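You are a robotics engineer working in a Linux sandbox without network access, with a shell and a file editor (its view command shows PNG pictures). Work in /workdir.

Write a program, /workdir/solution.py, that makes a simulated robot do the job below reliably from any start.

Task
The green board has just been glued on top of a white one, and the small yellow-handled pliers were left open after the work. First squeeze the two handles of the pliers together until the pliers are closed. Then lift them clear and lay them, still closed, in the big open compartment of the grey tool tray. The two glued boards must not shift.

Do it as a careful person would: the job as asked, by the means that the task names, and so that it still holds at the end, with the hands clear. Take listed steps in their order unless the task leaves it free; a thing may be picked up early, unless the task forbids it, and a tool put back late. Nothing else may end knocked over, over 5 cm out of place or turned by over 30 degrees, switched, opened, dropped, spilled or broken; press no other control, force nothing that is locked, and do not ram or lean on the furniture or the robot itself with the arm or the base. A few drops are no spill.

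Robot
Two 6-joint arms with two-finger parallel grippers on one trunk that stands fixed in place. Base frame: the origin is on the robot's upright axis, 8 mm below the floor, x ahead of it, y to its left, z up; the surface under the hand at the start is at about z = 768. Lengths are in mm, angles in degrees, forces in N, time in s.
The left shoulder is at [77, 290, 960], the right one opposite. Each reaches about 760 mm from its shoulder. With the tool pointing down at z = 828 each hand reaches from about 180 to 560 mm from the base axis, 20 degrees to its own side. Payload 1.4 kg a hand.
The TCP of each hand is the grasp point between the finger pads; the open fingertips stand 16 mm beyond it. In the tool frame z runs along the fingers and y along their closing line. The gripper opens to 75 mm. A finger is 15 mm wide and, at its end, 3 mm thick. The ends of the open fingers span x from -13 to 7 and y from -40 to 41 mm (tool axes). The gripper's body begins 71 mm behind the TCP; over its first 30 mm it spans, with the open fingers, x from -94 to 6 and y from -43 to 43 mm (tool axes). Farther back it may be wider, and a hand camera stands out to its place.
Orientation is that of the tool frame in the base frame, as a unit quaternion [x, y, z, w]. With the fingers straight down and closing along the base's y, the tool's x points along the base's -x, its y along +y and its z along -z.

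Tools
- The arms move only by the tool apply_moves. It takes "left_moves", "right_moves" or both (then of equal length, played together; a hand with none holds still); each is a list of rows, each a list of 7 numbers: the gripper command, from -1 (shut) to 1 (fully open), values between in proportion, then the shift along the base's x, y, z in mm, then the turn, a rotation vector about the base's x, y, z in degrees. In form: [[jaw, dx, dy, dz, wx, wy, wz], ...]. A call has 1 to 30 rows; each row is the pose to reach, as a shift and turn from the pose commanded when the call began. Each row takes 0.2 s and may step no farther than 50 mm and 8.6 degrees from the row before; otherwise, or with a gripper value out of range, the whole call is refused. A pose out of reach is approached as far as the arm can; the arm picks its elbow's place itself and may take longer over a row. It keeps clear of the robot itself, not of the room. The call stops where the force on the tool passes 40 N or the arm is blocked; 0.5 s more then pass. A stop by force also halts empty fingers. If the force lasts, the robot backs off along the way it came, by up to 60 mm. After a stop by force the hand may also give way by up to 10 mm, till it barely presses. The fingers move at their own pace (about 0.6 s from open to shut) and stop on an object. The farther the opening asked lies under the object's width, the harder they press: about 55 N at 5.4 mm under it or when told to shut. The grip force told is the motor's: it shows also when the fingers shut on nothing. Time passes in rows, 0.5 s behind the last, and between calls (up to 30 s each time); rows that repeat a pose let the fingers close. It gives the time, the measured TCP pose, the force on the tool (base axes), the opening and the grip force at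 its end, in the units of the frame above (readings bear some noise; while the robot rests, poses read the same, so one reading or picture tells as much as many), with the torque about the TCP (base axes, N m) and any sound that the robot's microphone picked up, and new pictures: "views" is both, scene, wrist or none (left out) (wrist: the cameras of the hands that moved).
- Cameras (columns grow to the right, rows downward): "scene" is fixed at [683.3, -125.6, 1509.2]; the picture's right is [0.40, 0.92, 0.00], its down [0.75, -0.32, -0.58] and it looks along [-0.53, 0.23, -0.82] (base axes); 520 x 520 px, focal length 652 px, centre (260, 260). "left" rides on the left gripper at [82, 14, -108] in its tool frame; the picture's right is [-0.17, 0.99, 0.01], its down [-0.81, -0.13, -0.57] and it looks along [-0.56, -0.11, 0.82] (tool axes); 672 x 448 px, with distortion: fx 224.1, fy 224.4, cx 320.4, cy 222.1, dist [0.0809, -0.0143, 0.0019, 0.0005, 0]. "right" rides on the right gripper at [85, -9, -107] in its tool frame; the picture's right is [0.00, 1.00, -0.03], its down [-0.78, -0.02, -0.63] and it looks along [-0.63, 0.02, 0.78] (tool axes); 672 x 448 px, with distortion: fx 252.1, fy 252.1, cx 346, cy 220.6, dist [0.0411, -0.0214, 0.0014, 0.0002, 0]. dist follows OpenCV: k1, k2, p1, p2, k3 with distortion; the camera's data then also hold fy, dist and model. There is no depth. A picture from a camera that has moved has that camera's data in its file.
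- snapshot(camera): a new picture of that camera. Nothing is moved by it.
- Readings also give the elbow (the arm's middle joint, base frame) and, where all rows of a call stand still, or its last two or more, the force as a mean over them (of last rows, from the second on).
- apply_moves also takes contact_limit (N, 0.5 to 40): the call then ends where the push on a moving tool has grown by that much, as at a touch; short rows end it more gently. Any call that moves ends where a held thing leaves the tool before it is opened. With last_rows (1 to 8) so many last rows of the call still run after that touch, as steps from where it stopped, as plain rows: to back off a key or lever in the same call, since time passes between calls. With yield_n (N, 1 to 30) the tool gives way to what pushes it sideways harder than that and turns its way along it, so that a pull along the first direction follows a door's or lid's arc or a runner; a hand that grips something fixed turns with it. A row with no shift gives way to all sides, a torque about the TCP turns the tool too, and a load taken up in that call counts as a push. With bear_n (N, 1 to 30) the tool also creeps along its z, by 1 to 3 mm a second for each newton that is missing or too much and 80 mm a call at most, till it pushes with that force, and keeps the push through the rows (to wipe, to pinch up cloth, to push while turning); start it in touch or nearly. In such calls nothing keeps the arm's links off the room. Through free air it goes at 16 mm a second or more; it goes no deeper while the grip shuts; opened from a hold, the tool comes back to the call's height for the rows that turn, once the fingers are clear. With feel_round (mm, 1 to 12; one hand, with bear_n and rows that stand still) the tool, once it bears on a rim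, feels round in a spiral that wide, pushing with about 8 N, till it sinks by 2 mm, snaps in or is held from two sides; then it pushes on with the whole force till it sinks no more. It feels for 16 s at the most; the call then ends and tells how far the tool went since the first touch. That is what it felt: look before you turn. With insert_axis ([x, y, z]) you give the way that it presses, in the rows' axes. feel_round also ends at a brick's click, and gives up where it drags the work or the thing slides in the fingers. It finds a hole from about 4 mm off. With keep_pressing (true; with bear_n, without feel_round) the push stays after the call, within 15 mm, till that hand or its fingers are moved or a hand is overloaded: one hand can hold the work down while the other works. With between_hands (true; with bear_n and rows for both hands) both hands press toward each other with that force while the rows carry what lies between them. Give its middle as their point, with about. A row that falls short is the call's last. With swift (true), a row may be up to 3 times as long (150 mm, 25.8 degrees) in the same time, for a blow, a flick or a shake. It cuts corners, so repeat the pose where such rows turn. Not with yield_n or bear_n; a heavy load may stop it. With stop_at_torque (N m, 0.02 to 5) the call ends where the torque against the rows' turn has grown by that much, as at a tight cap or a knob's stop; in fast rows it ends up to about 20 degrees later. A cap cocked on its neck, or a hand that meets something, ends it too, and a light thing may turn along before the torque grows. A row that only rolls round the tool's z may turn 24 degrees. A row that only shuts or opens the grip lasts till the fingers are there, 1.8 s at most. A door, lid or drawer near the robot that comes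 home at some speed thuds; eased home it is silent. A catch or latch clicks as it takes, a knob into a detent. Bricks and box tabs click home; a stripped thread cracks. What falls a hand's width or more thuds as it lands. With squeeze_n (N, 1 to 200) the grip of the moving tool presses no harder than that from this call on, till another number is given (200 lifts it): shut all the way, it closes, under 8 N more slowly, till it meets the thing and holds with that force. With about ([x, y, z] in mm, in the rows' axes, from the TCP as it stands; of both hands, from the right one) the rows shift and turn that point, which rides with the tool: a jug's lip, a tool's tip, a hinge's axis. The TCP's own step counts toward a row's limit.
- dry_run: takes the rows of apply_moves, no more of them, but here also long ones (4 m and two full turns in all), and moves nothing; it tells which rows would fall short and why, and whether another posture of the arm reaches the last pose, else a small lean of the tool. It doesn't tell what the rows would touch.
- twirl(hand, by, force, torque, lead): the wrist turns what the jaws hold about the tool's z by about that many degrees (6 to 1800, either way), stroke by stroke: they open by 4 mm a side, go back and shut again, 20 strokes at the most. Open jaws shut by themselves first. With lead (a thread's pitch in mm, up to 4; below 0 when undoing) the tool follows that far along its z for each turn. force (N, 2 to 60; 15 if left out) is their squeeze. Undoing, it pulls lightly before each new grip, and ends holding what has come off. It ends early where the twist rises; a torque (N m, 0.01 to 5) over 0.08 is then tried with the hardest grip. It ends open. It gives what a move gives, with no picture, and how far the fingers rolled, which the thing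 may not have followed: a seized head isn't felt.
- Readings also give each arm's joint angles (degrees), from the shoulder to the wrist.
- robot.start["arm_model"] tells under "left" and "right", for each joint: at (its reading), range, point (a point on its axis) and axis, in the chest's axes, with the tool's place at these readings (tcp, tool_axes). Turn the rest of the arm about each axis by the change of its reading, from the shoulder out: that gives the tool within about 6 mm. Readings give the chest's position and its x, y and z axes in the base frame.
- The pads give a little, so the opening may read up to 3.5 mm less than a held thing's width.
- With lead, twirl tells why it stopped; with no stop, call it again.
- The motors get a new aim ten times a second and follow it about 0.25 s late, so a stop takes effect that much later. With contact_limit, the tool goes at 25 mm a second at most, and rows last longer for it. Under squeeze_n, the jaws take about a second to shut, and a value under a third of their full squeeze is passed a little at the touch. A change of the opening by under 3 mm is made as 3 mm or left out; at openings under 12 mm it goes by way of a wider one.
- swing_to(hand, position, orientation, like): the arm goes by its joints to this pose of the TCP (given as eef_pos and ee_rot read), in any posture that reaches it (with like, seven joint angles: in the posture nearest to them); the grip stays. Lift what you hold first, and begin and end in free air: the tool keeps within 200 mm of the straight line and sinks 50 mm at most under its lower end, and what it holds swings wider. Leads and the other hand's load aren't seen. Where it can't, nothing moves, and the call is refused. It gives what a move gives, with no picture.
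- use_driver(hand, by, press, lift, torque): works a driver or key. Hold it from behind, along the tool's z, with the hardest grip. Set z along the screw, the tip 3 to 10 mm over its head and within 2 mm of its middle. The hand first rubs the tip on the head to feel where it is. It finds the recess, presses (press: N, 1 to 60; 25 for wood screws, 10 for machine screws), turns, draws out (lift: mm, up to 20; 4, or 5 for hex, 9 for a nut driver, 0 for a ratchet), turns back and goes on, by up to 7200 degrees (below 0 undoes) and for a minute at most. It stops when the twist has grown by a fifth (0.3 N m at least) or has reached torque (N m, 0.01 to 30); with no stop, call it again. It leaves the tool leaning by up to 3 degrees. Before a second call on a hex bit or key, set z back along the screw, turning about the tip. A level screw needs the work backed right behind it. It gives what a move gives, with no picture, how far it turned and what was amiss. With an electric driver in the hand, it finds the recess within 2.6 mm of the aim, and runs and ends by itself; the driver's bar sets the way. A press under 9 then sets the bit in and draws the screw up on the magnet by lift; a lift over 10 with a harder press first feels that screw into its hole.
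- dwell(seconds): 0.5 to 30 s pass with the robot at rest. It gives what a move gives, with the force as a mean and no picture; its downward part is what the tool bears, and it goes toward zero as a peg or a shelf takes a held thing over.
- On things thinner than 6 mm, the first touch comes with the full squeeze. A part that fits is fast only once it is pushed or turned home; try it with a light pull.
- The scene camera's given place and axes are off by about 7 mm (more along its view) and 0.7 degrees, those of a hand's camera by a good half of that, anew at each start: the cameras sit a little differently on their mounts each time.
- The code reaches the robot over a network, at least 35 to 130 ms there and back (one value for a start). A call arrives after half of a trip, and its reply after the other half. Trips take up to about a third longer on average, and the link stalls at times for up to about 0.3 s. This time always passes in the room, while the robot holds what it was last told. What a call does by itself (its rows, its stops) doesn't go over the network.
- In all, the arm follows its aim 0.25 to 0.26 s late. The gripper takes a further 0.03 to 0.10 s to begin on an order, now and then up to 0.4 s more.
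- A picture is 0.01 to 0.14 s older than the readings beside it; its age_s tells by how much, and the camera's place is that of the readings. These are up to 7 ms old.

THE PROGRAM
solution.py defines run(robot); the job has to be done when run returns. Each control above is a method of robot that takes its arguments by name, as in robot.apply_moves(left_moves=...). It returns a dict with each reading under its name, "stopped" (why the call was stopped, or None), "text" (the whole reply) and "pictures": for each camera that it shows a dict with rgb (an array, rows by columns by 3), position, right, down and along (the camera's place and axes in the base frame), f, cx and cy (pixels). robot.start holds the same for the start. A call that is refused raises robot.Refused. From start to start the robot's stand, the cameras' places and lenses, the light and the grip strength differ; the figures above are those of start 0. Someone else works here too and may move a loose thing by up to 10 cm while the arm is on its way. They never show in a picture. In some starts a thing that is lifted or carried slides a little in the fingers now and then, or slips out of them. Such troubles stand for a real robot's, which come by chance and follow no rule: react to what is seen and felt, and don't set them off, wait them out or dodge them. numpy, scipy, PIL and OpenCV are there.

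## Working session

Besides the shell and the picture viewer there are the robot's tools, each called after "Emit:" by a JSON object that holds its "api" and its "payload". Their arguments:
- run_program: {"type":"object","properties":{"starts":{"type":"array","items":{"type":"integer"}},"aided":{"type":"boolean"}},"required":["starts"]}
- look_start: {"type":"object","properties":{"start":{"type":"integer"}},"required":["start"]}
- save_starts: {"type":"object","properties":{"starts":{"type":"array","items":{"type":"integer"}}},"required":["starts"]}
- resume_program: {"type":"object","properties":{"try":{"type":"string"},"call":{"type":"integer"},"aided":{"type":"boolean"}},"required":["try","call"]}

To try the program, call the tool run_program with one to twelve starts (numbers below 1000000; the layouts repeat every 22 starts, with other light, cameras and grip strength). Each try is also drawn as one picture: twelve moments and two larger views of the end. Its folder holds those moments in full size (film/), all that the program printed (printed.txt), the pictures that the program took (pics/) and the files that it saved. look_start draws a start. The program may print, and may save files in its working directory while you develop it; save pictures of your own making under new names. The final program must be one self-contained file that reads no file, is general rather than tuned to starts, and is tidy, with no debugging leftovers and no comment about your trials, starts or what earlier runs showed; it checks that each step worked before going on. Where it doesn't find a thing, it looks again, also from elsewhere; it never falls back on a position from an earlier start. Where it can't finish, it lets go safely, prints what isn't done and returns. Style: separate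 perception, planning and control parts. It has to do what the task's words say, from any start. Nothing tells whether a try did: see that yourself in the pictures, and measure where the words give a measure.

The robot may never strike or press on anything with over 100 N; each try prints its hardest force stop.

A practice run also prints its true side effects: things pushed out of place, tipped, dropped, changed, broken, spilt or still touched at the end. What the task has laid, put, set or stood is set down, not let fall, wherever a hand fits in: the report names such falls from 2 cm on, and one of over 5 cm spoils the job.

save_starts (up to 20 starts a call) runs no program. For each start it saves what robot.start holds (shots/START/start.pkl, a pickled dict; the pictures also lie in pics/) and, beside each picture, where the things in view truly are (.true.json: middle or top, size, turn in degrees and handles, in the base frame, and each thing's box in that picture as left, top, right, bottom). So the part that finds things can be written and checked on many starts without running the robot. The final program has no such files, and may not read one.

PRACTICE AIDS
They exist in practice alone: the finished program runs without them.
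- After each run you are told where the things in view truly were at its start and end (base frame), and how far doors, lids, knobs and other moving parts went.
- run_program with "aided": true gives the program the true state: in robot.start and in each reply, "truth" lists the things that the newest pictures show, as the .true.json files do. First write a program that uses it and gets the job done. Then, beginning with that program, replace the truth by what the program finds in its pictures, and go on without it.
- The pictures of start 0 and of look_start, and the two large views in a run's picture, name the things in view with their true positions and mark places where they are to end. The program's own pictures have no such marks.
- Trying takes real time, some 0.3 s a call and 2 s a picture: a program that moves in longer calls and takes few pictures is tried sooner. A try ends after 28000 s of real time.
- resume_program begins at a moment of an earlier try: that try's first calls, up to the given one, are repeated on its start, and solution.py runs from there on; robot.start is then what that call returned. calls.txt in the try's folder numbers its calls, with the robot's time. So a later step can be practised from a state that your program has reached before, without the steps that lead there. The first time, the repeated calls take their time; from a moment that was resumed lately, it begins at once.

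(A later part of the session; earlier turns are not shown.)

Emit:
{"api": "run_program", "payload": {"starts": [2200,2201,2202,2203,2204,2205,2206,2207,2208,2209,2210]}}

```text
start 2200: the program ran to its end; ended at 126 s after 74 calls; force stops 0; side effects: none; picture: runs/039_start2200/film.png
truly, at the start (base frame, mm): small pliers middle [409.0, -96.0, 796.0], turned -180.0 degrees; pliers handle middle [403.0, -86.0, 797.0], turned to -0.0 degrees (shut -16.0, open 3.0); grey tool tray top [343.0, 133.0, 771.0], turned -176.0 degrees; green printed cover middle [409.0, -96.0, 786.0], turned -180.0 degrees; white printed plaque middle [409.0, -96.0, 774.0], turned -180.0 degrees; grey tool tray middle [366.0, 103.0, 781.0], turned -176.0 degrees; blue screwdriver middle [392.0, 132.0, 779.0], turned -180.0 degrees; crochet hook middle [468.0, 219.0, 771.0], turned -180.0 degrees; white yarn skein middle [541.0, 71.0, 807.0], turned -11.0 degrees; yarn end middle [583.0, 12.0, 774.0]; white printed bracket middle [670.0, -256.0, 789.0], turned -180.0 degrees; white yarn length middle [548.0, 243.0, 775.0]
truly, at the end (base frame, mm): small pliers middle [333.0, 127.0, 776.0], turned -113.0 degrees; pliers handle middle [326.0, 131.0, 776.0], turned to -16.0 degrees (shut -16.0, open 3.0); grey tool tray top [343.0, 133.0, 771.0], turned -176.0 degrees; green printed cover middle [409.0, -96.0, 786.0], turned -180.0 degrees; white printed plaque middle [409.0, -96.0, 774.0], turned -180.0 degrees; grey tool tray middle [366.0, 103.0, 781.0], turned -176.0 degrees; blue screwdriver middle [392.0, 132.0, 779.0], turned -180.0 degrees; crochet hook middle [468.0, 219.0, 771.0], turned -180.0 degrees; white yarn skein middle [541.0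, 71.0, 807.0], turned -11.0 degrees; white yarn length middle [548.0, 243.0, 775.0]; yarn end middle [583.0, 12.0, 774.0]; hex driver middle [630.0, 216.0, 774.0], turned -180.0 degrees
truly, parts that move: pliers handle turns from -16 (shut) to 3 (open) degrees: -0 at the start, -16 to -0 on the way, -16 at the end; tweezer leg turns from 0 (shut) to 6 (open) degrees: -0 at the start, -0 to -0 on the way, -0 at the end
Done: the pliers lie closed in the tray's big compartment.

start 2201: the program ran to its end; ended at 100 s after 56 calls; force stops 0; side effects: none; picture: runs/039_start2201/film.png
truly, at the start (base frame, mm): small pliers middle [388.0, -116.0, 794.0], turned -180.0 degrees; pliers handle middle [382.0, -106.0, 795.0], turned to 0.0 degrees (shut -16.0, open 3.0); grey tool tray top [315.0, 115.0, 769.0], turned -180.0 degrees; green printed cover middle [388.0, -116.0, 784.0], turned -180.0 degrees; white printed plaque middle [388.0, -116.0, 772.0], turned -180.0 degrees; blue screwdriver middle [372.0, 112.0, 778.0], turned -180.0 degrees; grey tool tray middle [337.0, 83.0, 779.0], turned -180.0 degrees; crochet hook middle [446.0, 200.0, 769.0], turned -180.0 degrees; white yarn skein middle [519.0, 51.0, 805.0], turned -11.0 degrees; white yarn length middle [529.0, 211.0, 774.0]; yarn end middle [561.0, -8.0, 772.0]; tweezer leg middle [587.0, 113.0, 771.0], turned to -0.0 degrees (shut 0.0, open 6.0); black tweezers middle [589.0, 119.0, 773.0], turned -180.0 degrees; hex driver middle [608.0, 197.0, 772.0], turned -180.0 degrees; white printed bracket middle [649.0, -274.0, 788.0], turned -180.0 degrees
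truly, at the end (base frame, mm): small pliers middle [313.0, 121.0, 774.0], turned -113.0 degrees; pliers handle middle [305.0, 124.0, 775.0], turned to -16.0 degrees (shut -16.0, open 3.0); grey tool tray top [315.0, 115.0, 769.0], turned -180.0 degrees; green printed cover middle [388.0, -116.0, 784.0], turned -180.0 degrees; white printed plaque middle [388.0, -116.0, 772.0], turned -180.0 degrees; grey tool tray middle [337.0, 83.0, 779.0], turned -180.0 degrees; blue screwdriver middle [372.0, 112.0, 778.0], turned -180.0 degrees; crochet hook middle [446.0, 200.0, 769.0], turned -180.0 degrees; white yarn skein middle [519.0, 51.0, 805.0], turned -11.0 degrees; white yarn length middle [529.0, 211.0, 774.0]; yarn end middle [561.0, -8.0, 772.0]; tweezer leg middle [587.0, 113.0, 771.0], turned to -0.0 degrees (shut 0.0, open 6.0); black tweezers middle [589.0, 119.0, 773.0], turned -180.0 degrees; hex driver middle [608.0, 197.0, 772.0], turned -180.0 degrees
truly, parts that move: pliers handle turns from -16 (shut) to 3 (open) degrees: 0 at the start, -16 to 0 on the way, -16 at the end; tweezer leg turns from 0 (shut) to 6 (open) degrees: -0 at the start, -0 to -0 on the way, -0 at the end
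Done: the pliers lie closed in the tray's big compartment.

start 2202: the program ran to its end; ended at 226 s after 143 calls; force stops 0; side effects: none; picture: runs/039_start2202/film.png
truly, at the start (base frame, mm): small pliers middle [354.0, -228.0, 780.0], turned 174.0 degrees; pliers handle middle [349.0, -216.0, 781.0], turned to -0.0 degrees (shut -16.0, open 3.0); grey tool tray top [309.0, 2.0, 755.0], turned 179.0 degrees; green printed cover middle [354.0, -228.0, 770.0], turned 174.0 degrees; white printed plaque middle [354.0, -228.0, 758.0], turned 174.0 degrees; grey tool tray middle [331.0, -31.0, 765.0], turned 179.0 degrees; blue screwdriver middle [365.0, 1.0, 763.0], turned 174.0 degrees; white yarn skein middle [504.0, -77.0, 791.0], turned -17.0 degrees; crochet hook middle [448.0, 79.0, 755.0], turned 174.0 degrees; white yarn length middle [518.0, 82.0, 760.0]; white printed bracket middle [595.0, -415.0, 774.0], turned 174.0 degrees; yarn end middle [539.0, -140.0, 758.0]; tweezer leg middle [578.0, -23.0, 756.0], turned to -0.0 degrees (shut 0.0, open 6.0); black tweezers middle [580.0, -17.0, 758.0], turned 174.0 degrees; black usb charger middle [277.0, -793.0, 767.0], turned 141.0 degrees; hex driver middle [608.0, 58.0, 757.0], turned 174.0 degrees
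truly, at the end (base frame, mm): small pliers middle [295.0, -1.0, 760.0], turned -178.0 degrees; pliers handle middle [295.0, 7.0, 761.0], turned to -16.0 degrees (shut -16.0, open 3.0); grey tool tray top [309.0, 2.0, 755.0], turned 179.0 degrees; green printed cover middle [354.0, -228.0, 770.0], turned 174.0 degrees; white printed plaque middle [354.0, -228.0, 758.0], turned 174.0 degrees; blue screwdriver middle [365.0, 1.0, 763.0], turned 174.0 degrees; grey tool tray middle [331.0, -31.0, 765.0], turned 179.0 degrees; crochet hook middle [448.0, 79.0, 755.0], turned 174.0 degrees; white yarn skein middle [504.0, -77.0, 791.0], turned -17.0 degrees; white yarn length middle [518.0, 82.0, 760.0]; tweezer leg middle [578.0, -23.0, 756.0], turned to -0.0 degrees (shut 0.0, open 6.0); yarn end middle [539.0, -140.0, 758.0]; black tweezers middle [580.0, -17.0, 758.0], turned 174.0 degrees; hex driver middle [608.0, 58.0, 757.0], turned 174.0 degrees
truly, parts that move: pliers handle turns from -16 (shut) to 3 (open) degrees: -0 at the start, -16 to -0 on the way, -16 at the end; tweezer leg turns from 0 (shut) to 6 (open) degrees: -0 at the start, -0 to -0 on the way, -0 at the end
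Trying again: the arm stopped (stopped in row 6 (right hand): the held thing left the tool; the commanded pose is now the measured one).
Trying again: the arm stopped (stopped in row 15 (right hand): the held thing left the tool; the commanded pose is now the measured one).
Done: the pliers lie closed in the tray's big compartment.

start 2203: the program ran to its end; ended at 99 s after 56 calls; force stops 0; side effects: none; picture: runs/039_start2203/film.png
truly, at the start (base frame, mm): small pliers middle [417.0, -161.0, 792.0], turned 175.0 degrees; pliers handle middle [412.0, -150.0, 793.0], turned to -0.0 degrees (shut -16.0, open 3.0); grey tool tray top [365.0, 76.0, 767.0], turned 175.0 degrees; green printed cover middle [417.0, -161.0, 782.0], turned 175.0 degrees; white printed plaque middle [417.0, -161.0, 770.0], turned 175.0 degrees; grey tool tray middle [384.0, 41.0, 777.0], turned 175.0 degrees; blue screwdriver middle [422.0, 68.0, 775.0], turned 175.0 degrees; crochet hook middle [503.0, 148.0, 767.0], turned 175.0 degrees; white yarn skein middle [562.0, -7.0, 803.0], turned -16.0 degrees; yarn end middle [599.0, -69.0, 770.0]; white yarn length middle [572.0, 151.0, 771.0]; white printed bracket middle [662.0, -343.0, 786.0], turned 175.0 degrees; tweezer leg middle [636.0, 49.0, 768.0], turned to -0.0 degrees (shut 0.0, open 6.0); black tweezers middle [638.0, 55.0, 770.0], turned 175.0 degrees
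truly, at the end (base frame, mm): small pliers middle [355.0, 65.0, 772.0], turned 169.0 degrees; pliers handle middle [357.0, 74.0, 773.0], turned to -16.0 degrees (shut -16.0, open 3.0); grey tool tray top [365.0, 75.0, 767.0], turned 175.0 degrees; green printed cover middle [417.0, -161.0, 782.0], turned 175.0 degrees; white printed plaque middle [417.0, -161.0, 770.0], turned 175.0 degrees; blue screwdriver middle [422.0, 68.0, 775.0], turned 175.0 degrees; grey tool tray middle [384.0, 41.0, 777.0], turned 175.0 degrees; crochet hook middle [503.0, 148.0, 767.0], turned 175.0 degrees; white yarn skein middle [562.0, -7.0, 803.0], turned -16.0 degrees; white yarn length middle [572.0, 151.0, 771.0]; tweezer leg middle [636.0, 49.0, 768.0], turned to -0.0 degrees (shut 0.0, open 6.0); yarn end middle [599.0, -69.0, 770.0]; black tweezers middle [638.0, 55.0, 770.0], turned 175.0 degrees; hex driver middle [664.0, 131.0, 769.0], turned 175.0 degrees
truly, parts that move: pliers handle turns from -16 (shut) to 3 (open) degrees: -0 at the start, -16 to -0 on the way, -16 at the end; tweezer leg turns from 0 (shut) to 6 (open) degrees: -0 at the start, -0 to -0 on the way, -0 at the end
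Done: the pliers lie closed in the tray's big compartment.

start 2204: the program ran to its end; ended at 135 s after 86 calls; force stops 0; side effects: none; picture: runs/039_start2204/film.png
truly, at the start (base frame, mm): small pliers middle [443.0, -86.0, 793.0], turned -176.0 degrees; pliers handle middle [436.0, -75.0, 794.0], turned to -0.0 degrees (shut -16.0, open 3.0); grey tool tray top [354.0, 136.0, 767.0], turned -176.0 degrees; green printed cover middle [443.0, -86.0, 783.0], turned -176.0 degrees; white printed plaque middle [443.0, -86.0, 771.0], turned -176.0 degrees; grey tool tray middle [378.0, 105.0, 778.0], turned -176.0 degrees; blue screwdriver middle [412.0, 141.0, 776.0], turned -176.0 degrees; crochet hook middle [481.0, 233.0, 768.0], turned -176.0 degrees; white yarn skein middle [563.0, 90.0, 804.0], turned -7.0 degrees; white yarn length middle [560.0, 262.0, 772.0]; tweezer leg middle [627.0, 156.0, 769.0], turned to -0.0 degrees (shut 0.0, open 6.0); hex driver middle [642.0, 241.0, 770.0], turned -176.0 degrees
truly, at the end (base frame, mm): small pliers middle [347.0, 137.0, 773.0], turned -103.0 degrees; pliers handle middle [338.0, 139.0, 774.0], turned to -16.0 degrees (shut -16.0, open 3.0); grey tool tray top [354.0, 136.0, 767.0], turned -176.0 degrees; green printed cover middle [443.0, -86.0, 783.0], turned -176.0 degrees; white printed plaque middle [443.0, -86.0, 771.0], turned -176.0 degrees; grey tool tray middle [378.0, 105.0, 778.0], turned -176.0 degrees; blue screwdriver middle [412.0, 141.0, 776.0], turned -176.0 degrees; crochet hook middle [481.0, 233.0, 768.0], turned -176.0 degrees; white yarn skein middle [563.0, 90.0, 804.0], turned -7.0 degrees; white yarn length middle [560.0, 262.0, 772.0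]; tweezer leg middle [627.0, 156.0, 769.0], turned to -0.0 degrees (shut 0.0, open 6.0); hex driver middle [642.0, 241.0, 770.0], turned -176.0 degrees
truly, parts that move: pliers handle turns from -16 (shut) to 3 (open) degrees: -0 at the start, -16 to -0 on the way, -16 at the end; tweezer leg turns from 0 (shut) to 6 (open) degrees: -0 at the start, -0 to -0 on the way, -0 at the end
Done: the pliers lie closed in the tray's big compartment.

start 2205: the program ran to its end; ended at 151 s after 86 calls; force stops 0; side effects: none; picture: runs/039_start2205/film.png
truly, at the start (base frame, mm): small pliers middle [355.0, -150.0, 790.0], turned -176.0 degrees; pliers handle middle [349.0, -141.0, 790.0], turned to -0.0 degrees (shut -16.0, open 3.0); grey tool tray top [270.0, 75.0, 764.0], turned -176.0 degrees; green printed cover middle [355.0, -150.0, 780.0], turned -176.0 degrees; white printed plaque middle [355.0, -150.0, 768.0], turned -176.0 degrees; grey tool tray middle [294.0, 45.0, 775.0], turned -176.0 degrees; blue screwdriver middle [326.0, 76.0, 773.0], turned -176.0 degrees; white yarn skein middle [477.0, 24.0, 801.0], turned -7.0 degrees; crochet hook middle [396.0, 168.0, 765.0], turned -176.0 degrees; white yarn length middle [480.0, 188.0, 769.0]; tweezer leg middle [541.0, 90.0, 766.0], turned to -0.0 degrees (shut 0.0, open 6.0); black tweezers middle [542.0, 96.0, 768.0], turned -176.0 degrees; hex driver middle [557.0, 175.0, 768.0], turned -176.0 degrees; white printed bracket middle [625.0, -294.0, 783.0], turned -176.0 degrees
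truly, at the end (base frame, mm): small pliers middle [267.0, 72.0, 770.0], turned 177.0 degrees; pliers handle middle [267.0, 80.0, 770.0], turned to -16.0 degrees (shut -16.0, open 3.0); grey tool tray top [270.0, 75.0, 764.0], turned -176.0 degrees; green printed cover middle [355.0, -150.0, 780.0], turned -176.0 degrees; white printed plaque middle [355.0, -150.0, 768.0], turned -176.0 degrees; blue screwdriver middle [326.0, 76.0, 773.0], turned -176.0 degrees; grey tool tray middle [294.0, 45.0, 775.0], turned -176.0 degrees; crochet hook middle [396.0, 168.0, 765.0], turned -176.0 degrees; white yarn skein middle [477.0, 24.0, 801.0], turned -7.0 degrees; white yarn length middle [480.0, 188.0, 769.0]; tweezer leg middle [541.0, 90.0, 766.0], turned to -0.0 degrees (shut 0.0, open 6.0); hex driver middle [557.0, 175.0, 768.0], turned -176.0 degrees
truly, parts that move: pliers handle turns from -16 (shut) to 3 (open) degrees: -0 at the start, -16 to -0 on the way, -16 at the end; tweezer leg turns from 0 (shut) to 6 (open) degrees: -0 at the start, -0 to -0 on the way, -0 at the end
Trying again: the arm stopped (stopped in row 11 (right hand): the held thing left the tool; the commanded pose is now the measured one).
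Done: the pliers lie closed in the tray's big compartment.

start 2206: the program ran to its end; ended at 112 s after 65 calls; force stops 0; side effects: none; picture: runs/039_start2206/film.png
truly, at the start (base frame, mm): small pliers middle [425.0, -133.0, 798.0], turned -175.0 degrees; pliers handle middle [417.0, -122.0, 798.0], turned to -0.0 degrees (shut -16.0, open 3.0); grey tool tray top [333.0, 89.0, 772.0], turned -175.0 degrees; green printed cover middle [425.0, -133.0, 787.0], turned -175.0 degrees; white printed plaque middle [425.0, -133.0, 775.0], turned -175.0 degrees; grey tool tray middle [357.0, 60.0, 781.0], turned -175.0 degrees; blue screwdriver middle [388.0, 91.0, 780.0], turned -175.0 degrees; crochet hook middle [456.0, 186.0, 772.0], turned -175.0 degrees; white yarn skein middle [541.0, 45.0, 808.0], turned -6.0 degrees; white yarn length middle [530.0, 218.0, 776.0]; tweezer leg middle [604.0, 112.0, 774.0], turned to -0.0 degrees (shut 0.0, open 6.0); hex driver middle [617.0, 198.0, 775.0], turned -175.0 degrees
truly, at the end (base frame, mm): small pliers middle [329.0, 86.0, 777.0], turned -101.0 degrees; pliers handle middle [320.0, 88.0, 778.0], turned to -16.0 degrees (shut -16.0, open 3.0); grey tool tray top [334.0, 89.0, 772.0], turned -175.0 degrees; green printed cover middle [425.0, -133.0, 787.0], turned -175.0 degrees; white printed plaque middle [425.0, -133.0, 775.0], turned -175.0 degrees; grey tool tray middle [357.0, 60.0, 781.0], turned -175.0 degrees; blue screwdriver middle [388.0, 91.0, 780.0], turned -175.0 degrees; crochet hook middle [456.0, 186.0, 772.0], turned -175.0 degrees; white yarn skein middle [541.0, 45.0, 808.0], turned -6.0 degrees; white yarn length middle [530.0, 218.0, 776.0];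 tweezer leg middle [604.0, 112.0, 774.0], turned to -0.0 degrees (shut 0.0, open 6.0); black tweezers middle [605.0, 118.0, 775.0], turned -175.0 degrees; hex driver middle [617.0, 198.0, 775.0], turned -175.0 degrees
truly, parts that move: pliers handle turns from -16 (shut) to 3 (open) degrees: -0 at the start, -16 to -0 on the way, -16 at the end; tweezer leg turns from 0 (shut) to 6 (open) degrees: -0 at the start, -0 to -0 on the way, -0 at the end
Done: the pliers lie closed in the tray's big compartment.

start 2207: the program ran to its end; ended at 97 s after 55 calls; force stops 0; side effects: none; picture: runs/039_start2207/film.png
truly, at the start (base frame, mm): small pliers middle [375.0, -174.0, 791.0], turned 180.0 degrees; pliers handle middle [370.0, -163.0, 791.0], turned to -0.1 degrees (shut -16.0, open 3.0); grey tool tray top [306.0, 56.0, 765.0], turned 180.0 degrees; green printed cover middle [375.0, -174.0, 781.0], turned 180.0 degrees; white printed plaque middle [375.0, -174.0, 769.0], turned 180.0 degrees; grey tool tray middle [327.0, 25.0, 775.0], turned 180.0 degrees; blue screwdriver middle [360.0, 53.0, 773.0], turned 180.0 degrees; crochet hook middle [438.0, 141.0, 765.0], turned 180.0 degrees; white yarn skein middle [509.0, -8.0, 801.0], turned -11.0 degrees; white yarn length middle [523.0, 162.0, 769.0]; yarn end middle [550.0, -68.0, 769.0]; tweezer leg middle [577.0, 53.0, 767.0], turned to -0.0 degrees (shut 0.0, open 6.0); black tweezers middle [579.0, 59.0, 769.0], turned 179.0 degrees; white printed bracket middle [635.0, -336.0, 784.0], turned 180.0 degrees; hex driver middle [599.0, 136.0, 768.0], turned 180.0 degrees; black usb charger middle [341.0, -723.0, 778.0], turned 121.0 degrees
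truly, at the end (base frame, mm): small pliers middle [302.0, 55.0, 771.0], turned -105.0 degrees; pliers handle middle [294.0, 57.0, 771.0], turned to -16.0 degrees (shut -16.0, open 3.0); grey tool tray top [307.0, 56.0, 765.0], turned 180.0 degrees; green printed cover middle [375.0, -174.0, 781.0], turned 180.0 degrees; white printed plaque middle [375.0, -174.0, 769.0], turned 180.0 degrees; grey tool tray middle [327.0, 25.0, 775.0], turned 180.0 degrees; blue screwdriver middle [360.0, 53.0, 773.0], turned 180.0 degrees; crochet hook middle [438.0, 141.0, 765.0], turned 180.0 degrees; white yarn skein middle [509.0, -8.0, 801.0], turned -11.0 degrees; white yarn length middle [523.0, 162.0, 769.0]; tweezer leg middle [577.0, 53.0, 767.0], turned to -0.0 degrees (shut 0.0, open 6.0); hex driver middle [599.0, 136.0, 768.0], turned 180.0 degrees
truly, parts that move: pliers handle turns from -16 (shut) to 3 (open) degrees: -0.1 at the start, -16 to -0.1 on the way, -16 at the end; tweezer leg turns from 0 (shut) to 6 (open) degrees: -0 at the start, -0 to -0 on the way, -0 at the end
Done: the pliers lie closed in the tray's big compartment.

start 2208: the program ran to its end; ended at 136 s after 75 calls; force stops 0; side effects: none; picture: runs/039_start2208/film.png
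truly, at the start (base frame, mm): small pliers middle [377.0, -155.0, 798.0], turned -178.0 degrees; pliers handle middle [370.0, -144.0, 798.0], turned to -0.0 degrees (shut -16.0, open 3.0); grey tool tray top [299.0, 73.0, 772.0], turned -178.0 degrees; green printed cover middle [377.0, -155.0, 787.0], turned -178.0 degrees; white printed plaque middle [377.0, -155.0, 775.0], turned -178.0 degrees; grey tool tray middle [322.0, 42.0, 782.0], turned -178.0 degrees; blue screwdriver middle [354.0, 71.0, 780.0], turned -178.0 degrees; crochet hook middle [428.0, 162.0, 772.0], turned -178.0 degrees; white yarn skein middle [504.0, 15.0, 808.0], turned -9.0 degrees; white yarn length middle [518.0, 179.0, 776.0]; yarn end middle [548.0, -43.0, 775.0]; tweezer leg middle [571.0, 78.0, 773.0], turned to -0.0 degrees (shut 0.0, open 6.0); black tweezers middle [572.0, 84.0, 775.0], turned -178.0 degrees; hex driver middle [590.0, 162.0, 775.0], turned -178.0 degrees; white printed bracket middle [641.0, -308.0, 792.0], turned -178.0 degrees
truly, at the end (base frame, mm): small pliers middle [295.0, 70.0, 778.0], turned -104.0 degrees; pliers handle middle [286.0, 72.0, 778.0], turned to -16.0 degrees (shut -16.0, open 3.0); grey tool tray top [300.0, 73.0, 772.0], turned -178.0 degrees; green printed cover middle [377.0, -155.0, 787.0], turned -178.0 degrees; white printed plaque middle [377.0, -155.0, 775.0], turned -178.0 degrees; grey tool tray middle [322.0, 42.0, 782.0], turned -178.0 degrees; blue screwdriver middle [354.0, 71.0, 780.0], turned -178.0 degrees; crochet hook middle [428.0, 162.0, 772.0], turned -178.0 degrees; white yarn skein middle [504.0, 15.0, 808.0], turned -9.0 degrees; white yarn length middle [518.0, 179.0, 776.0]; yarn end middle [548.0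, -43.0, 775.0]; tweezer leg middle [571.0, 78.0, 773.0], turned to -0.0 degrees (shut 0.0, open 6.0); black tweezers middle [572.0, 84.0, 775.0], turned -178.0 degrees; hex driver middle [590.0, 162.0, 775.0], turned -178.0 degrees
truly, parts that move: pliers handle turns from -16 (shut) to 3 (open) degrees: -0 at the start, -16 to -0 on the way, -16 at the end; tweezer leg turns from 0 (shut) to 6 (open) degrees: -0 at the start, -0 to -0 on the way, -0 at the end
Done: the pliers lie closed in the tray's big compartment.

start 2209: the program ran to its end; ended at 264 s after 151 calls; force stops 0; side effects: pliers tipped; picture: runs/039_start2209/film.png
truly, at the start (base frame, mm): small pliers middle [347.0, -143.0, 789.0], turned -180.0 degrees; pliers handle middle [340.0, -132.0, 789.0], turned to -0.0 degrees (shut -16.0, open 3.0); grey tool tray top [274.0, 87.0, 763.0], turned -180.0 degrees; green printed cover middle [347.0, -143.0, 778.0], turned -180.0 degrees; white printed plaque middle [347.0, -143.0, 766.0], turned -180.0 degrees; grey tool tray middle [296.0, 56.0, 773.0], turned -180.0 degrees; blue screwdriver middle [331.0, 85.0, 771.0], turned -180.0 degrees; white yarn skein middle [478.0, 24.0, 799.0], turned -11.0 degrees; crochet hook middle [406.0, 172.0, 763.0], turned -180.0 degrees; white yarn length middle [485.0, 189.0, 767.0]; white printed bracket middle [607.0, -302.0, 784.0], turned -180.0 degrees; hex driver middle [567.0, 169.0, 766.0], turned -180.0 degrees
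truly, at the end (base frame, mm): small pliers middle [261.0, 86.0, 769.0], turned -75.0 degrees; pliers handle middle [270.0, 89.0, 768.0], turned to -16.0 degrees (shut -16.0, open 3.0); grey tool tray top [274.0, 87.0, 763.0], turned -180.0 degrees; green printed cover middle [347.0, -143.0, 778.0], turned -180.0 degrees; white printed plaque middle [347.0, -143.0, 766.0], turned -180.0 degrees; blue screwdriver middle [331.0, 85.0, 771.0], turned -180.0 degrees; grey tool tray middle [296.0, 56.0, 773.0], turned -180.0 degrees; crochet hook middle [406.0, 172.0, 763.0], turned -180.0 degrees; white yarn skein middle [478.0, 24.0, 799.0], turned -11.0 degrees; white yarn length middle [485.0, 189.0, 767.0]; hex driver middle [567.0, 169.0, 766.0], turned -180.0 degrees
truly, parts that move: pliers handle turns from -16 (shut) to 3 (open) degrees: -0 at the start, -16 to -0 on the way, -16 at the end; tweezer leg turns from 0 (shut) to 6 (open) degrees: -0 at the start, -0 to -0 on the way, -0 at the end
Trying again: the arm stopped (stopped in row 8 (right hand): the held thing left the tool; the commanded pose is now the measured one).
Trying again: the pliers aren't where they were.
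Trying again: the arm stopped (stopped in row 11 (right hand): the held thing left the tool; the commanded pose is now the measured one).
Done: the pliers lie closed in the tray's big compartment.

start 2210: the program ran to its end; ended at 181 s after 107 calls; force stops 0; side effects: none; picture: runs/039_start2210/film.png
truly, at the start (base frame, mm): small pliers middle [332.0, -195.0, 789.0], turned 175.0 degrees; pliers handle middle [327.0, -184.0, 789.0], turned to -0.0 degrees (shut -16.0, open 3.0); grey tool tray top [287.0, 35.0, 763.0], turned 175.0 degrees; green printed cover middle [332.0, -195.0, 779.0], turned 175.0 degrees; white printed plaque middle [332.0, -195.0, 767.0], turned 175.0 degrees; grey tool tray middle [306.0, 1.0, 773.0], turned 175.0 degrees; blue screwdriver middle [336.0, 32.0, 772.0], turned 175.0 degrees; white yarn skein middle [478.0, -41.0, 799.0], turned -16.0 degrees; crochet hook middle [418.0, 114.0, 763.0], turned 175.0 degrees; white yarn length middle [502.0, 129.0, 767.0]; tweezer leg middle [551.0, 15.0, 765.0], turned to -0.0 degrees (shut 0.0, open 6.0); white printed bracket middle [578.0, -376.0, 783.0], turned 175.0 degrees; hex driver middle [579.0, 97.0, 767.0], turned 175.0 degrees
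truly, at the end (base frame, mm): small pliers middle [270.0, 32.0, 769.0], turned 179.0 degrees; pliers handle middle [270.0, 41.0, 769.0], turned to -16.0 degrees (shut -16.0, open 3.0); grey tool tray top [287.0, 35.0, 763.0], turned 175.0 degrees; green printed cover middle [332.0, -196.0, 779.0], turned 175.0 degrees; white printed plaque middle [332.0, -195.0, 767.0], turned 175.0 degrees; blue screwdriver middle [335.0, 32.0, 772.0], turned 175.0 degrees; grey tool tray middle [306.0, 2.0, 773.0], turned 175.0 degrees; crochet hook middle [418.0, 114.0, 763.0], turned 175.0 degrees; white yarn skein middle [478.0, -41.0, 799.0], turned -16.0 degrees; white yarn length middle [502.0, 129.0, 767.0]; tweezer leg middle [551.0, 15.0, 765.0], turned to -0.0 degrees (shut 0.0, open 6.0); black tweezers middle [553.0, 21.0, 767.0], turned 175.0 degrees; hex driver middle [579.0, 97.0, 767.0], turned 175.0 degrees
truly, parts that move: pliers handle turns from -16 (shut) to 3 (open) degrees: -0 at the start, -16 to -0 on the way, -16 at the end; tweezer leg turns from 0 (shut) to 6 (open) degrees: -0 at the start, -0 to -0 on the way, -0 at the end
Trying again: the arm stopped (stopped in row 11 (right hand): the held thing left the tool; the commanded pose is now the measured one).
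Trying again: the arm stopped (stopped in row 8 (right hand): the held thing left the tool; the commanded pose is now the measured one).
Done: the pliers lie closed in the tray's big compartment.
```

```bash
cd /workdir && md5sum solution.py dev/solution_v4.py && wc solution.py && ls runs | tail -15
```

```text
460e19714772b51824a73ab3ea5bd475  solution.py
460e19714772b51824a73ab3ea5bd475  dev/solution_v4.py
 1400  7517 64002 solution.py
038_start71
038_start72
038_start73
038_start74
039_start2200
039_start2201
039_start2202
039_start2203
039_start2204
039_start2205
039_start2206
039_start2207
039_start2208
039_start2209
039_start2210
```

```bash
cd /workdir && sed -n 1,520p solution.py
```

```text
"""Squeeze the small pliers shut and lay them in the big compartment of the tool tray.

The arm's readings are too rough for handles that are 7 mm thick, so the right hand
finds its own place with its camera: the fingertips tell how the camera is mounted,
the board's outline or the tray's bit holes tell where the camera is.

Lengths are in mm and angles in degrees. A pose is a 4 x 4 matrix.
"""
from contextlib import suppress
from dataclasses import dataclass, replace
from itertools import chain, product

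import cv2
import numpy as np
from scipy.ndimage import map_coordinates
from scipy.optimize import least_squares
from scipy.spatial import KDTree
from scipy.spatial.transform import Rotation

# ======================================================================= shapes

ROUGH_TABLE_Z = 765.0           # only seeds the search; the cameras measure the height
SCENE_TILT_DOUBT, HAND_TILT_DOUBT = 0.7, 6.0        # how far the cameras' given axes are off

# A finger, in the tool frame.
TIP_Z = 16.0                    # where it is seen to end
TIP_END = 16.85                 # where it touches
TIP_FRONT, TIP_BACK = 5.0, -6.7
TIP_THICKNESS = 2.7
PAD_REACH = 9.0                 # of the pad's back edge behind the TCP, at the handles' height
PAD_GIVE = 2.0                  # of both pads under the full squeeze
TIP_INSET = 0.25                # of the visible inner face behind the pad
FINGER_FLARE = 0.18             # growth of the thickness per mm of height
FINGER_RAKE = 0.8               # retreat of the back edge per mm of height

# The glued boards. Frame: middle of the green top face.
BOARD_HALF = np.array([60.0, 50.0])
BOARD_THICKNESS = 12.0
BOARD_BEVEL = 1.5
STACK_HEIGHT = 2 * BOARD_THICKNESS

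# The pliers at size 1. Frame: the pivot, x toward the handles.
HANDLE_FROM, HANDLE_TO = 16.0, 61.0
HANDLE_MIDDLE = (HANDLE_FROM + HANDLE_TO) / 2
HANDLE_RADIUS = 4.0
BALANCE_POINT = 20.0            # held here, they hang level
NOSE_LENGTH, NOSE_RADIUS = 35.5, 2.0
PIVOT_HEIGHT, PIVOT_RADIUS = 5.0, 5.5
OPEN_SPREAD, SHUT_SPREAD = 12.5, 4.5        # angle of each handle to the middle line

# The tray at size 1. Frame: its middle, at the height of the plate with the bit holes.
PLATE_HEIGHT = 19.2
RIM_Z, FLOOR_Z = 5.8, -16.4
RIM_HALF = np.array([87.5, 98.2])
RIM_WIDTH = 5.0
HOLE_PITCH = np.array([7.83, 6.13])
HOLES = np.array([[-71.2 + (i - j % 2 / 2) * HOLE_PITCH[0], -76.9 + j * HOLE_PITCH[1], 0.0]
                  for j in range(7) for i in range(15)])
PLATE_MIDDLE = np.array([-21.0, -64.0])
PLATE_HALF = np.array([64.0, 31.0])
BAY_MIDDLE = np.array([-20.5, 31.0])        # the big compartment
BAY_HALF = np.array([63.5, 63.5])
SCREWDRIVER_RADIUS = 7.0

UP = np.array([0.0, 0.0, 1.0])


# ===================================================================== geometry

def make_pose(position, rotation=Rotation.identity()):
    pose = np.eye(4)
    pose[:3, :3], pose[:3, 3] = rotation.as_matrix(), position
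    return pose


def level_pose(position, yaw):
    return make_pose(position, Rotation.from_euler("z", yaw, degrees=True))


def levelled(pose, z):
    return level_pose([*pose[:2, 3], z], yaw_of(pose))


def step_pose(step):
    """The pose for a shift and a rotation vector."""
    return make_pose(step[:3], Rotation.from_rotvec(step[3:6], degrees=True))


def step_between(start, goal):
    """The shift and the rotation vector, in base axes, that lead from start to goal."""
    turn = Rotation.from_matrix(goal[:3, :3] @ start[:3, :3].T)
    return np.r_[goal[:3, 3] - start[:3, 3], turn.as_rotvec(degrees=True)]


def stepped(pose, step):
    """The pose shifted and turned about its own origin, in base axes."""
    turn = Rotation.from_rotvec(step[3:6], degrees=True)
    return make_pose(pose[:3, 3] + step[:3], turn * Rotation.from_matrix(pose[:3, :3]))


def raised(pose, height):
    return make_pose(UP * height) @ pose


def inverse(pose):
    return np.linalg.inv(pose)


def transform(pose, points):
    return np.asarray(points, float) @ pose[:3, :3].T + pose[:3, 3]


def direction_of(vector):
    return np.degrees(np.arctan2(vector[1], vector[0]))


def yaw_of(pose):
    return direction_of(pose[:, 0])


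def tilt_of(pose):
    return np.degrees(np.arccos(min(1.0, abs(pose[2, 2]))))


def unit(vectors):
    return vectors / np.linalg.norm(vectors, axis=-1, keepdims=True)


def box_distance(points, middle, half):
    """Distance in x and y of points from a rectangle, below 0 inside it."""
    over = np.abs(np.asarray(points)[..., :2] - middle) - half
    return np.linalg.norm(np.maximum(over, 0), axis=-1) + np.minimum(over.max(axis=-1), 0)


def softened(residuals, width):
    """Residuals whose squares grow only logarithmically beyond the width."""
    return np.sign(residuals) * width * np.sqrt(np.log1p((residuals / width) ** 2))


# =================================================================== perception

@dataclass
class Tray:
    pose: np.ndarray
    size: float

    def to_base(self, points):
        return transform(self.pose, np.asarray(points) * self.size)

    def from_base(self, points):
        return transform(inverse(self.pose), points) / self.size

    def scaled(self, eye, ratio):
        """The tray that is so many times as big and looks the same from the eye."""
        shift = (self.pose[:3, 3] - eye) * (ratio - 1)
        return Tray(make_pose(shift) @ self.pose, self.size * ratio)

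    def stood_on(self, table_z, eye):
        """The tray that stands level on the table and looks the same from the eye."""
        foot = self.to_base(HOLES.mean(axis=0) - UP * PLATE_HEIGHT)
        tray = self.scaled(eye, (table_z - eye[2]) / (foot[2] - eye[2]))
        return replace(tray, pose=levelled(tray.pose, table_z + PLATE_HEIGHT * tray.size))


@dataclass
class Pliers:
    pose: np.ndarray
    size: float
    spread: float

    @property
    def slope(self):
        """How steeply the middle line rises toward the handles."""
        return np.degrees(np.arcsin(self.pose[2, 0]))

    @property
    def shut(self):
        return self.spread < SHUT_SPREAD + 1.5

    def width_at(self, distance):
        """The width over all, by the distance from the pivot at size 1."""
        if distance < -PIVOT_RADIUS:
            return 2 * self.size * NOSE_RADIUS
        handles = distance * np.tan(np.radians(self.spread)) + HANDLE_RADIUS
        return 2 * self.size * max(handles, PIVOT_RADIUS)

    def along(self, distances):
        """Points on the middle line, by their distances from the pivot at size 1."""
        return transform(self.pose, np.multiply.outer(distances, [self.size, 0, 0]))


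class View:
    """A picture, balanced so that the table is white, with its camera's lens and pose."""

    def __init__(self, picture, tilt_doubt):
        self.tilt_doubt = tilt_doubt
        rgb = np.asarray(picture["rgb"], np.float32)
        brightness = rgb.mean(axis=2)
        self.rgb = rgb / np.median(rgb[brightness >= np.percentile(brightness, 70)], axis=0)
        self.grey = self.rgb.mean(axis=2)
        axes = np.column_stack([picture["right"], picture["down"], picture["along"]])
        self.pose = make_pose(picture["position"], Rotation.from_matrix(axes))
        self.focal = np.array([picture["f"], picture.get("fy", picture["f"])])
        self.centre = np.array([picture["cx"], picture["cy"]]) - 0.5
        self.dist = np.asarray(picture.get("dist", np.zeros(5)), float)

    @property
    def eye(self):
        return self.pose[:3, 3]

    def _distorted(self, flat):
        k1, k2, p1, p2, k3 = self.dist
        x, y = flat[..., 0], flat[..., 1]
        r2 = np.minimum(x * x + y * y, 3.0)         # the polynomial folds back farther out
        gain = 1 + r2 * (k1 + r2 * (k2 + r2 * k3))
        return np.stack([x * gain + 2 * p1 * x * y + p2 * (r2 + 2 * x * x),
                         y * gain + 2 * p2 * x * y + p1 * (r2 + 2 * y * y)], axis=-1)

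    def pixels(self, points):
        seen = transform(inverse(self.pose), points)
        flat = seen[..., :2] / np.maximum(seen[..., 2:], 1.0)
        return self._distorted(flat) * self.focal + self.centre

    def rays(self, pixels):
        flat = wanted = (np.asarray(pixels, float) - self.centre) / self.focal
        for _ in range(10):
            flat = flat + wanted - self._distorted(flat)
        return unit(np.insert(flat, 2, 1.0, axis=-1)) @ self.pose[:3, :3].T

    def on_level(self, pixels, z):
        """Where the pixels' rays meet the height z."""
        rays = self.rays(pixels)
        return self.eye + rays * (z - self.eye[2]) / np.minimum(rays[..., 2:], -0.02)

    def holds(self, pixels, margin=2):
        limit = np.array(self.grey.shape[::-1]) - 1 - margin
        return np.all((pixels >= margin) & (pixels <= limit), axis=-1)

    def yellow(self, dimness=0.08):
        """How yellow each pixel is, whatever its shade, down to about this brightness."""
        red, green, blue = cv2.split(self.rgb)
        return ((np.minimum(red, green) - blue - 2 * np.maximum(green - red, 0))
                / (np.maximum(red, green) + dimness))

    def green(self):
        red, green, blue = cv2.split(cv2.GaussianBlur(self.rgb, (0, 0), 1.0))
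        return (green - blue - 2 * np.maximum(red - green, 0)) / (green + 0.1)

    def blue(self):
        red, _, blue = cv2.split(cv2.GaussianBlur(self.rgb, (0, 0), 1.0))
        return (blue - red) / (blue + 0.1)


def sample(image, pixels, order=1):
    return map_coordinates(image, [pixels[..., 1], pixels[..., 0]], order=order, mode="nearest")


def blobs(mask, least):
    """The pixels of each connected patch of the mask, the biggest first."""
    _, labels, stats, _ = cv2.connectedComponentsWithStats(mask.astype(np.uint8))
    areas = stats[1:, cv2.CC_STAT_AREA]
    return [np.argwhere(labels == k + 1)[:, ::-1] for k in np.argsort(-areas) if areas[k] >= least]


def in_work_area(points):
    return box_distance(points, [400, -50], [280, 450]) < 0


def fit_outline(view, image, guess, outline, doubt, reaches, colour=None):
    """Fit a dark thing's outline to the picture; give its pose and the edge points that agree.

    outline(pose) gives points of the outline with the directions along it and outward.
    doubt is how far each of the pose's six numbers may be off, reaches are the search
    widths in pixels, and colour is a map that has to be higher inside than outside.
    """
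    image = cv2.GaussianBlur(image, (0, 0), 0.6)
    step = np.zeros(6)
    for reach in reaches:
        pose = guess @ step_pose(step)
        points, along, outward = outline(pose)
        at, ahead, beyond = (view.pixels(transform(pose, points + shift))
                             for shift in (0, along, outward))
        normals = unit((ahead - at)[:, ::-1] * [1, -1])
        normals *= np.sign(np.sum((beyond - at) * normals, axis=1))[:, None]
        offsets = np.linspace(-reach, reach, 81)
        lines = at[:, None] + offsets[:, None] * normals[:, None]
        rise = np.gradient(sample(image, lines, order=3), offsets, axis=1) * view.holds(lines)
        if colour is not None:
            aside = 3 * normals[:, None]
            rise *= sample(colour, lines - aside) - sample(colour, lines + aside) > 0.08
        edges = at + offsets[rise.argmax(axis=1), None] * normals
        found = rise.max(axis=1) > 0.04

        def misses(trial):
            where = view.pixels(transform(guess @ step_pose(trial), points))
            return np.sum((where - edges) * normals, axis=1) * found

        width = reach / 4
        step = least_squares(lambda trial: np.r_[softened(misses(trial), width) / width,
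                                                 trial / doubt], step).x
    return guess @ step_pose(step), found & (np.abs(misses(step)) < 0.6)


def finger_outline(opening):
    """The outline of both fingers' ends as the hand's camera sees it, in the tool frame."""
    inner = opening / 2 + TIP_INSET
    outer = inner + TIP_THICKNESS
    finger = (
        [([TIP_FRONT, outer + FINGER_FLARE * h, TIP_Z - h], [0, FINGER_FLARE, -1], [0, 1, 0])
         for h in np.linspace(4, 24, 14)]
        + [([TIP_FRONT, inner + TIP_THICKNESS * part, TIP_Z], [0, 1, 0], [1, 0, 0])
           for part in np.linspace(0.4, 0.65, 4)]
        + [([x, inner, TIP_Z], [1, 0, 0], [0, -1, 0])
           for x in np.linspace(TIP_FRONT - 3, TIP_BACK + 3, 6)]
        + [([TIP_BACK - FINGER_RAKE * h, inner, TIP_Z - h], [FINGER_RAKE, 0, 1], [0, -1, 0])
           for h in np.linspace(4, 20, 14)])
    both = np.concatenate([np.array(finger), np.array(finger) * [1, -1, 1]])
    return both[:, 0], both[:, 1], both[:, 2]


def find_fingers(view, tool, opening):
    """The tool's pose by the fingers in the picture, and the share of their outline that agrees."""
    points, along, outward = finger_outline(opening)
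    shade = cv2.GaussianBlur(np.log(view.grey + 0.05), (0, 0), 1.0)
    shifts = np.array(list(product(np.arange(-10, 10.1), np.arange(-10, 10.1, 2),
                                   np.arange(-15, 15.1, 3)))) @ view.pose[:3, :3].T
    outside, inside = (sample(shade, view.pixels(transform(tool, points + side * outward)
                                                 + shifts[:, None])) for side in (1.3, -1.3))
    guess = make_pose(shifts[np.minimum(outside - inside, 0.7).mean(axis=1).argmax()]) @ tool
    pose, agree = fit_outline(view, view.grey, guess, lambda _: (points, along, outward),
                              np.array([10, 10, 10, 0.4, 0.4, 0.4]), (3, 2, 1.5, 1.5))
    return pose, agree.mean()


def fit_board(view, guess):
    """The green board's pose near a guess, and how much of its worst side agrees."""
    def outline(pose):
        eye = transform(inverse(pose), view.eye)
        rows = []
        for axis, side in product((0, 1), (-1, 1)):
            outward, along = side * np.eye(3)[axis], np.eye(3)[1 - axis]
            flank_shows = side * eye[axis] > BOARD_HALF[axis]
            depth = BOARD_THICKNESS - BOARD_BEVEL if flank_shows else BOARD_BEVEL
            core = outward * (BOARD_HALF[axis] - BOARD_BEVEL) - UP * depth
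            grazed = unit(np.cross(core - eye, along))
            middle = core + grazed * np.sign(grazed @ outward) * BOARD_BEVEL
            rows += [(middle + along * part * (BOARD_HALF[1 - axis] - 5), along, outward)
                     for part in np.linspace(-1, 1, 40)]
        return np.array(rows).transpose(1, 0, 2)

    doubt = np.array([30, 30, 30, view.tilt_doubt, view.tilt_doubt, 15])
    pose, agree = fit_outline(view, view.rgb[..., 2], guess, outline, doubt,
                              (16, 8, 4, 2, 1.5), view.green())
    return pose, agree.reshape(4, -1).mean(axis=1).min() * (tilt_of(pose) < 12)


def find_board(view, table_z, known):
    """The green board's pose, where it is known to be or anywhere else in the picture, or None."""
    top = table_z + STACK_HEIGHT
    guesses = [] if known is None else [known]
    for patch in blobs((view.green() > 0.15) | (view.yellow() > 0.3), 800):
        spots = view.on_level(patch, top - 3)
        middle, sides, yaw = cv2.minAreaRect(spots[:, :2].astype(np.float32))
        misfit = np.sort(sides)[::-1] / (2 * BOARD_HALF) - 1
        if in_work_area(middle) and np.abs(misfit).max() < 0.3:
            guesses += [level_pose([*middle, top], yaw + turn) for turn in (0, 90)]
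    pose, agreement = max((fit_board(view, guess) for guess in guesses),
                          key=lambda fit: fit[1], default=(None, 0))
    if agreement < 0.25:
        return None
    reversed_ = known is not None and pose[:3, 0] @ known[:3, 0] < 0
    return pose @ level_pose([0, 0, 0], 180 * reversed_)


def hole_map(view, pose, half, cell):
    """A map of a plane, round the pose's origin, that is high at small dark spots."""
    x, y = np.meshgrid(*(np.arange(-h, h + cell / 2, cell) for h in half))
    points = transform(pose, np.stack([x, y, np.zeros_like(x)], axis=-1))
    pixels = view.pixels(points)
    plane = sample(view.grey, pixels)
    around = cv2.morphologyEx(plane, cv2.MORPH_CLOSE, np.ones((int(7 / cell) | 1,) * 2))
    dark = (around - plane) / (around + 0.15) * view.holds(pixels)
    return cv2.GaussianBlur(dark.astype(np.float32), (0, 0), 0.9 / cell), points


def match_holes(view, middle):
    """The level pose and the size with which the bit holes fit best near a point."""
    cell, half = 1.25, 55
    dark, points = hole_map(view, make_pose(middle), (100, 100), cell)
    dark -= cv2.GaussianBlur(dark, (0, 0), 3 / cell)
    pattern = HOLES - HOLES.mean(axis=0)
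    best = (-np.inf,)
    for yaw, size in product(np.arange(0, 180, 2.0), np.arange(0.88, 1.13, 0.03)):
        spots = transform(level_pose([0, 0, 0], yaw), pattern * size)[:, :2] / cell
        stencil = np.zeros((2 * half + 1,) * 2, np.float32)
        stencil[tuple(np.rint(spots + half).astype(int).T[::-1])] = 1
        _, score, _, (column, row) = cv2.minMaxLoc(cv2.matchTemplate(dark, stencil, cv2.TM_CCORR))
        if score > best[0]:
            best = (score, level_pose(points[row + half, column + half], yaw), size)
    _, pose, size = best
    return Tray(pose @ make_pose(-HOLES.mean(axis=0) * size), size)


def spot_holes(view, tray):
    """The dark spots next to where the holes should be, which are real, and which are in view."""
    offsets = np.array(list(product(np.arange(-3, 3.1, 0.5), repeat=2)))
    border = np.abs(offsets).max(axis=1) > 2.7
    pixels = view.pixels(tray.to_base(HOLES[:, None] + np.insert(offsets, 2, 0, axis=1)))
    shade = sample(view.grey, pixels)
    around, deepest = np.median(shade[:, border], axis=1), shade.min(axis=1)
    weights = np.maximum((0.6 * around + 0.4 * deepest)[:, None] - shade, 1e-9)
    weights /= weights.sum(axis=1, keepdims=True)
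    real = (around - deepest > 0.15 * (around + 0.15)) & (weights[:, border].sum(axis=1) < 0.12)
    in_picture = view.holds(pixels).all(axis=1)
    behind_finger = around < 0.6 * np.sum(around * real) / max(real.sum(), 1)
    return np.einsum("ij,ijk->ik", weights, pixels), real & in_picture, in_picture & ~behind_finger


def fit_holes(view, tray):
    """Refine a tray's pose by its bit holes; give the tray and the number of holes that agree."""
    def varied(step):
        return replace(tray, pose=tray.pose @ step_pose(step))

    step, doubt = np.zeros(6), np.array([20, 20, 20, 5, 5, 10])
    for width in (2.0, 1.0, 0.5):
        spots, real, _ = spot_holes(view, varied(step))

        def misses(trial):
            return (view.pixels(varied(trial).to_base(HOLES)) - spots)[real]

        step = least_squares(lambda trial: np.r_[softened(misses(trial).ravel(), width) / width,
                                                 trial / doubt], step).x
    return varied(step), np.sum(np.linalg.norm(misses(step), axis=1) < 0.7)


def rim_contrast(view, tray):
    """How much darker than their surroundings the places are where the rim should be."""
    contrasts = []
    for axis, side in product((0, 1), (-1, 1)):
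        outward, along = side * np.eye(3)[axis], np.eye(3)[1 - axis]
        rim = (outward * RIM_HALF[axis] + UP * RIM_Z
               + np.outer(np.linspace(-0.85, 0.85, 30) * RIM_HALF[1 - axis], along))
        pixels = view.pixels(tray.to_base(rim[:, None] + np.outer([-6, -1, 0, 1, 6], outward)))
        shade = np.log(sample(view.grey, pixels) + 0.1)
        contrast = np.minimum(shade[:, 0] + 0.15, shade[:, -1]) - shade[:, 1:-1].mean(axis=1)
        contrasts.append(np.clip(contrast, -0.05, 0.2) * view.holds(pixels).all(axis=1))
    return np.mean(contrasts) / 0.2


def tray_likeness(view, tray, clearness):
    """How well the holes and the rim of a tray match the picture, as a number of holes.

    The clearer the picture shows holes, from 0 to 1, the more a missing one counts.
    """
    _, real, in_view = spot_holes(view, tray)
    return real.sum() - 2 * clearness * np.sum(in_view & ~real) + 25 * rim_contrast(view, tray)


def find_tray(view, table_z, size):
    """The tray of this size, by its bit holes and its rim, or None."""
    dark, points = hole_map(view, make_pose([380, 0, table_z + PLATE_HEIGHT]), (240, 330), 1.5)
    for window in ((1, 9), (9, 1)):                 # lines are no holes
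        dark = dark - cv2.morphologyEx(dark, cv2.MORPH_OPEN, np.ones(window))
    density = cv2.GaussianBlur(dark, (0, 0), 9)
    for _ in range(3):
        row, column = np.unravel_index(density.argmax(), density.shape)
        cv2.circle(density, (int(column), int(row)), 40, 0, -1)
        tray, agreeing = fit_holes(view, match_holes(view, points[row, column]))
        if agreeing < 15:
            continue

        # The holes repeat, so the pattern's ends and the rim have to tell which is which.
        middle = HOLES.mean(axis=0) + [HOLE_PITCH[0] * 3 / 14, 0, 0]
        shifts = [np.r_[HOLE_PITCH * [i + j % 2 / 2, j], 0]
                  for i, j in product(range(-9, 10), range(-3, 4))]
        choices = [replace(tray, pose=tray.pose @ level_pose((middle + shift) * tray.size, turn)
                           @ make_pose(-middle * tray.size))
                   for shift, turn in product(shifts, (0, 180))]
        _, real, in_view = spot_holes(view, tray)
        clearness = (real.sum() / np.sum(real | in_view)) ** 2
        tray = max(choices, key=lambda choice: tray_likeness(view, choice, clearness))

        tray, agreeing = fit_holes(view, tray.scaled(view.eye, size / tray.size))
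        enough = np.clip(0.7 * spot_holes(view, tray)[2].sum(), 18, 35)
        if agreeing >= enough and rim_contrast(view, tray) > 0.1 and tilt_of(tray.pose) < 12:
            return tray
    return None


def share_table(board, tray):
    """Whether the boards and the tray, as they were seen, stand on the same plane."""
    seen = inverse(tray.pose) @ board
    return tilt_of(seen) < 1.5 and abs(seen[2, 3] + PLATE_HEIGHT * tray.size - STACK_HEIGHT) < 6


def find_screwdriver(view, tray):
    """Points, in the tray's frame, along the line of a blue tool in the big compartment."""
    height = tray.to_base([0, 0, FLOOR_Z + SCREWDRIVER_RADIUS])[2]
    for patch in blobs(view.blue() > 0.35, 60):
        spots = tray.from_base(view.on_level(patch, height))[:, :2]
        middle = spots.mean(axis=0)
        if box_distance(middle, BAY_MIDDLE, BAY_HALF) < 0:
            direction = np.linalg.svd(spots - middle, full_matrices=False)[2][0]
            return middle + np.outer(np.arange(-90, 91, 3), direction)
    return None


def handle_cover(pliers, sight, radius):
    """How far each ray of a sight is covered by a handle, from 0 to 1."""
    cover = 0
    start = transform(inverse(pliers.pose), sight.eye) / pliers.size
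    rays = sight.rays @ pliers.pose[:3, :3]
    for angle in np.radians([-pliers.spread, pliers.spread]):
        axis = np.array([np.cos(angle), np.sin(angle), 0])
        slant = rays @ axis
        square = np.maximum(1 - slant ** 2, 1e-3)
        aside = np.abs(np.cross(rays, axis) @ start) / np.sqrt(square)
        along = (start @ axis - slant * (rays @ start)) / square
        bulge = slant * np.sqrt(np.maximum(radius ** 2 - aside ** 2, 0) / square)
        depth = np.min([radius - aside, along - bulge - HANDLE_FROM,
```

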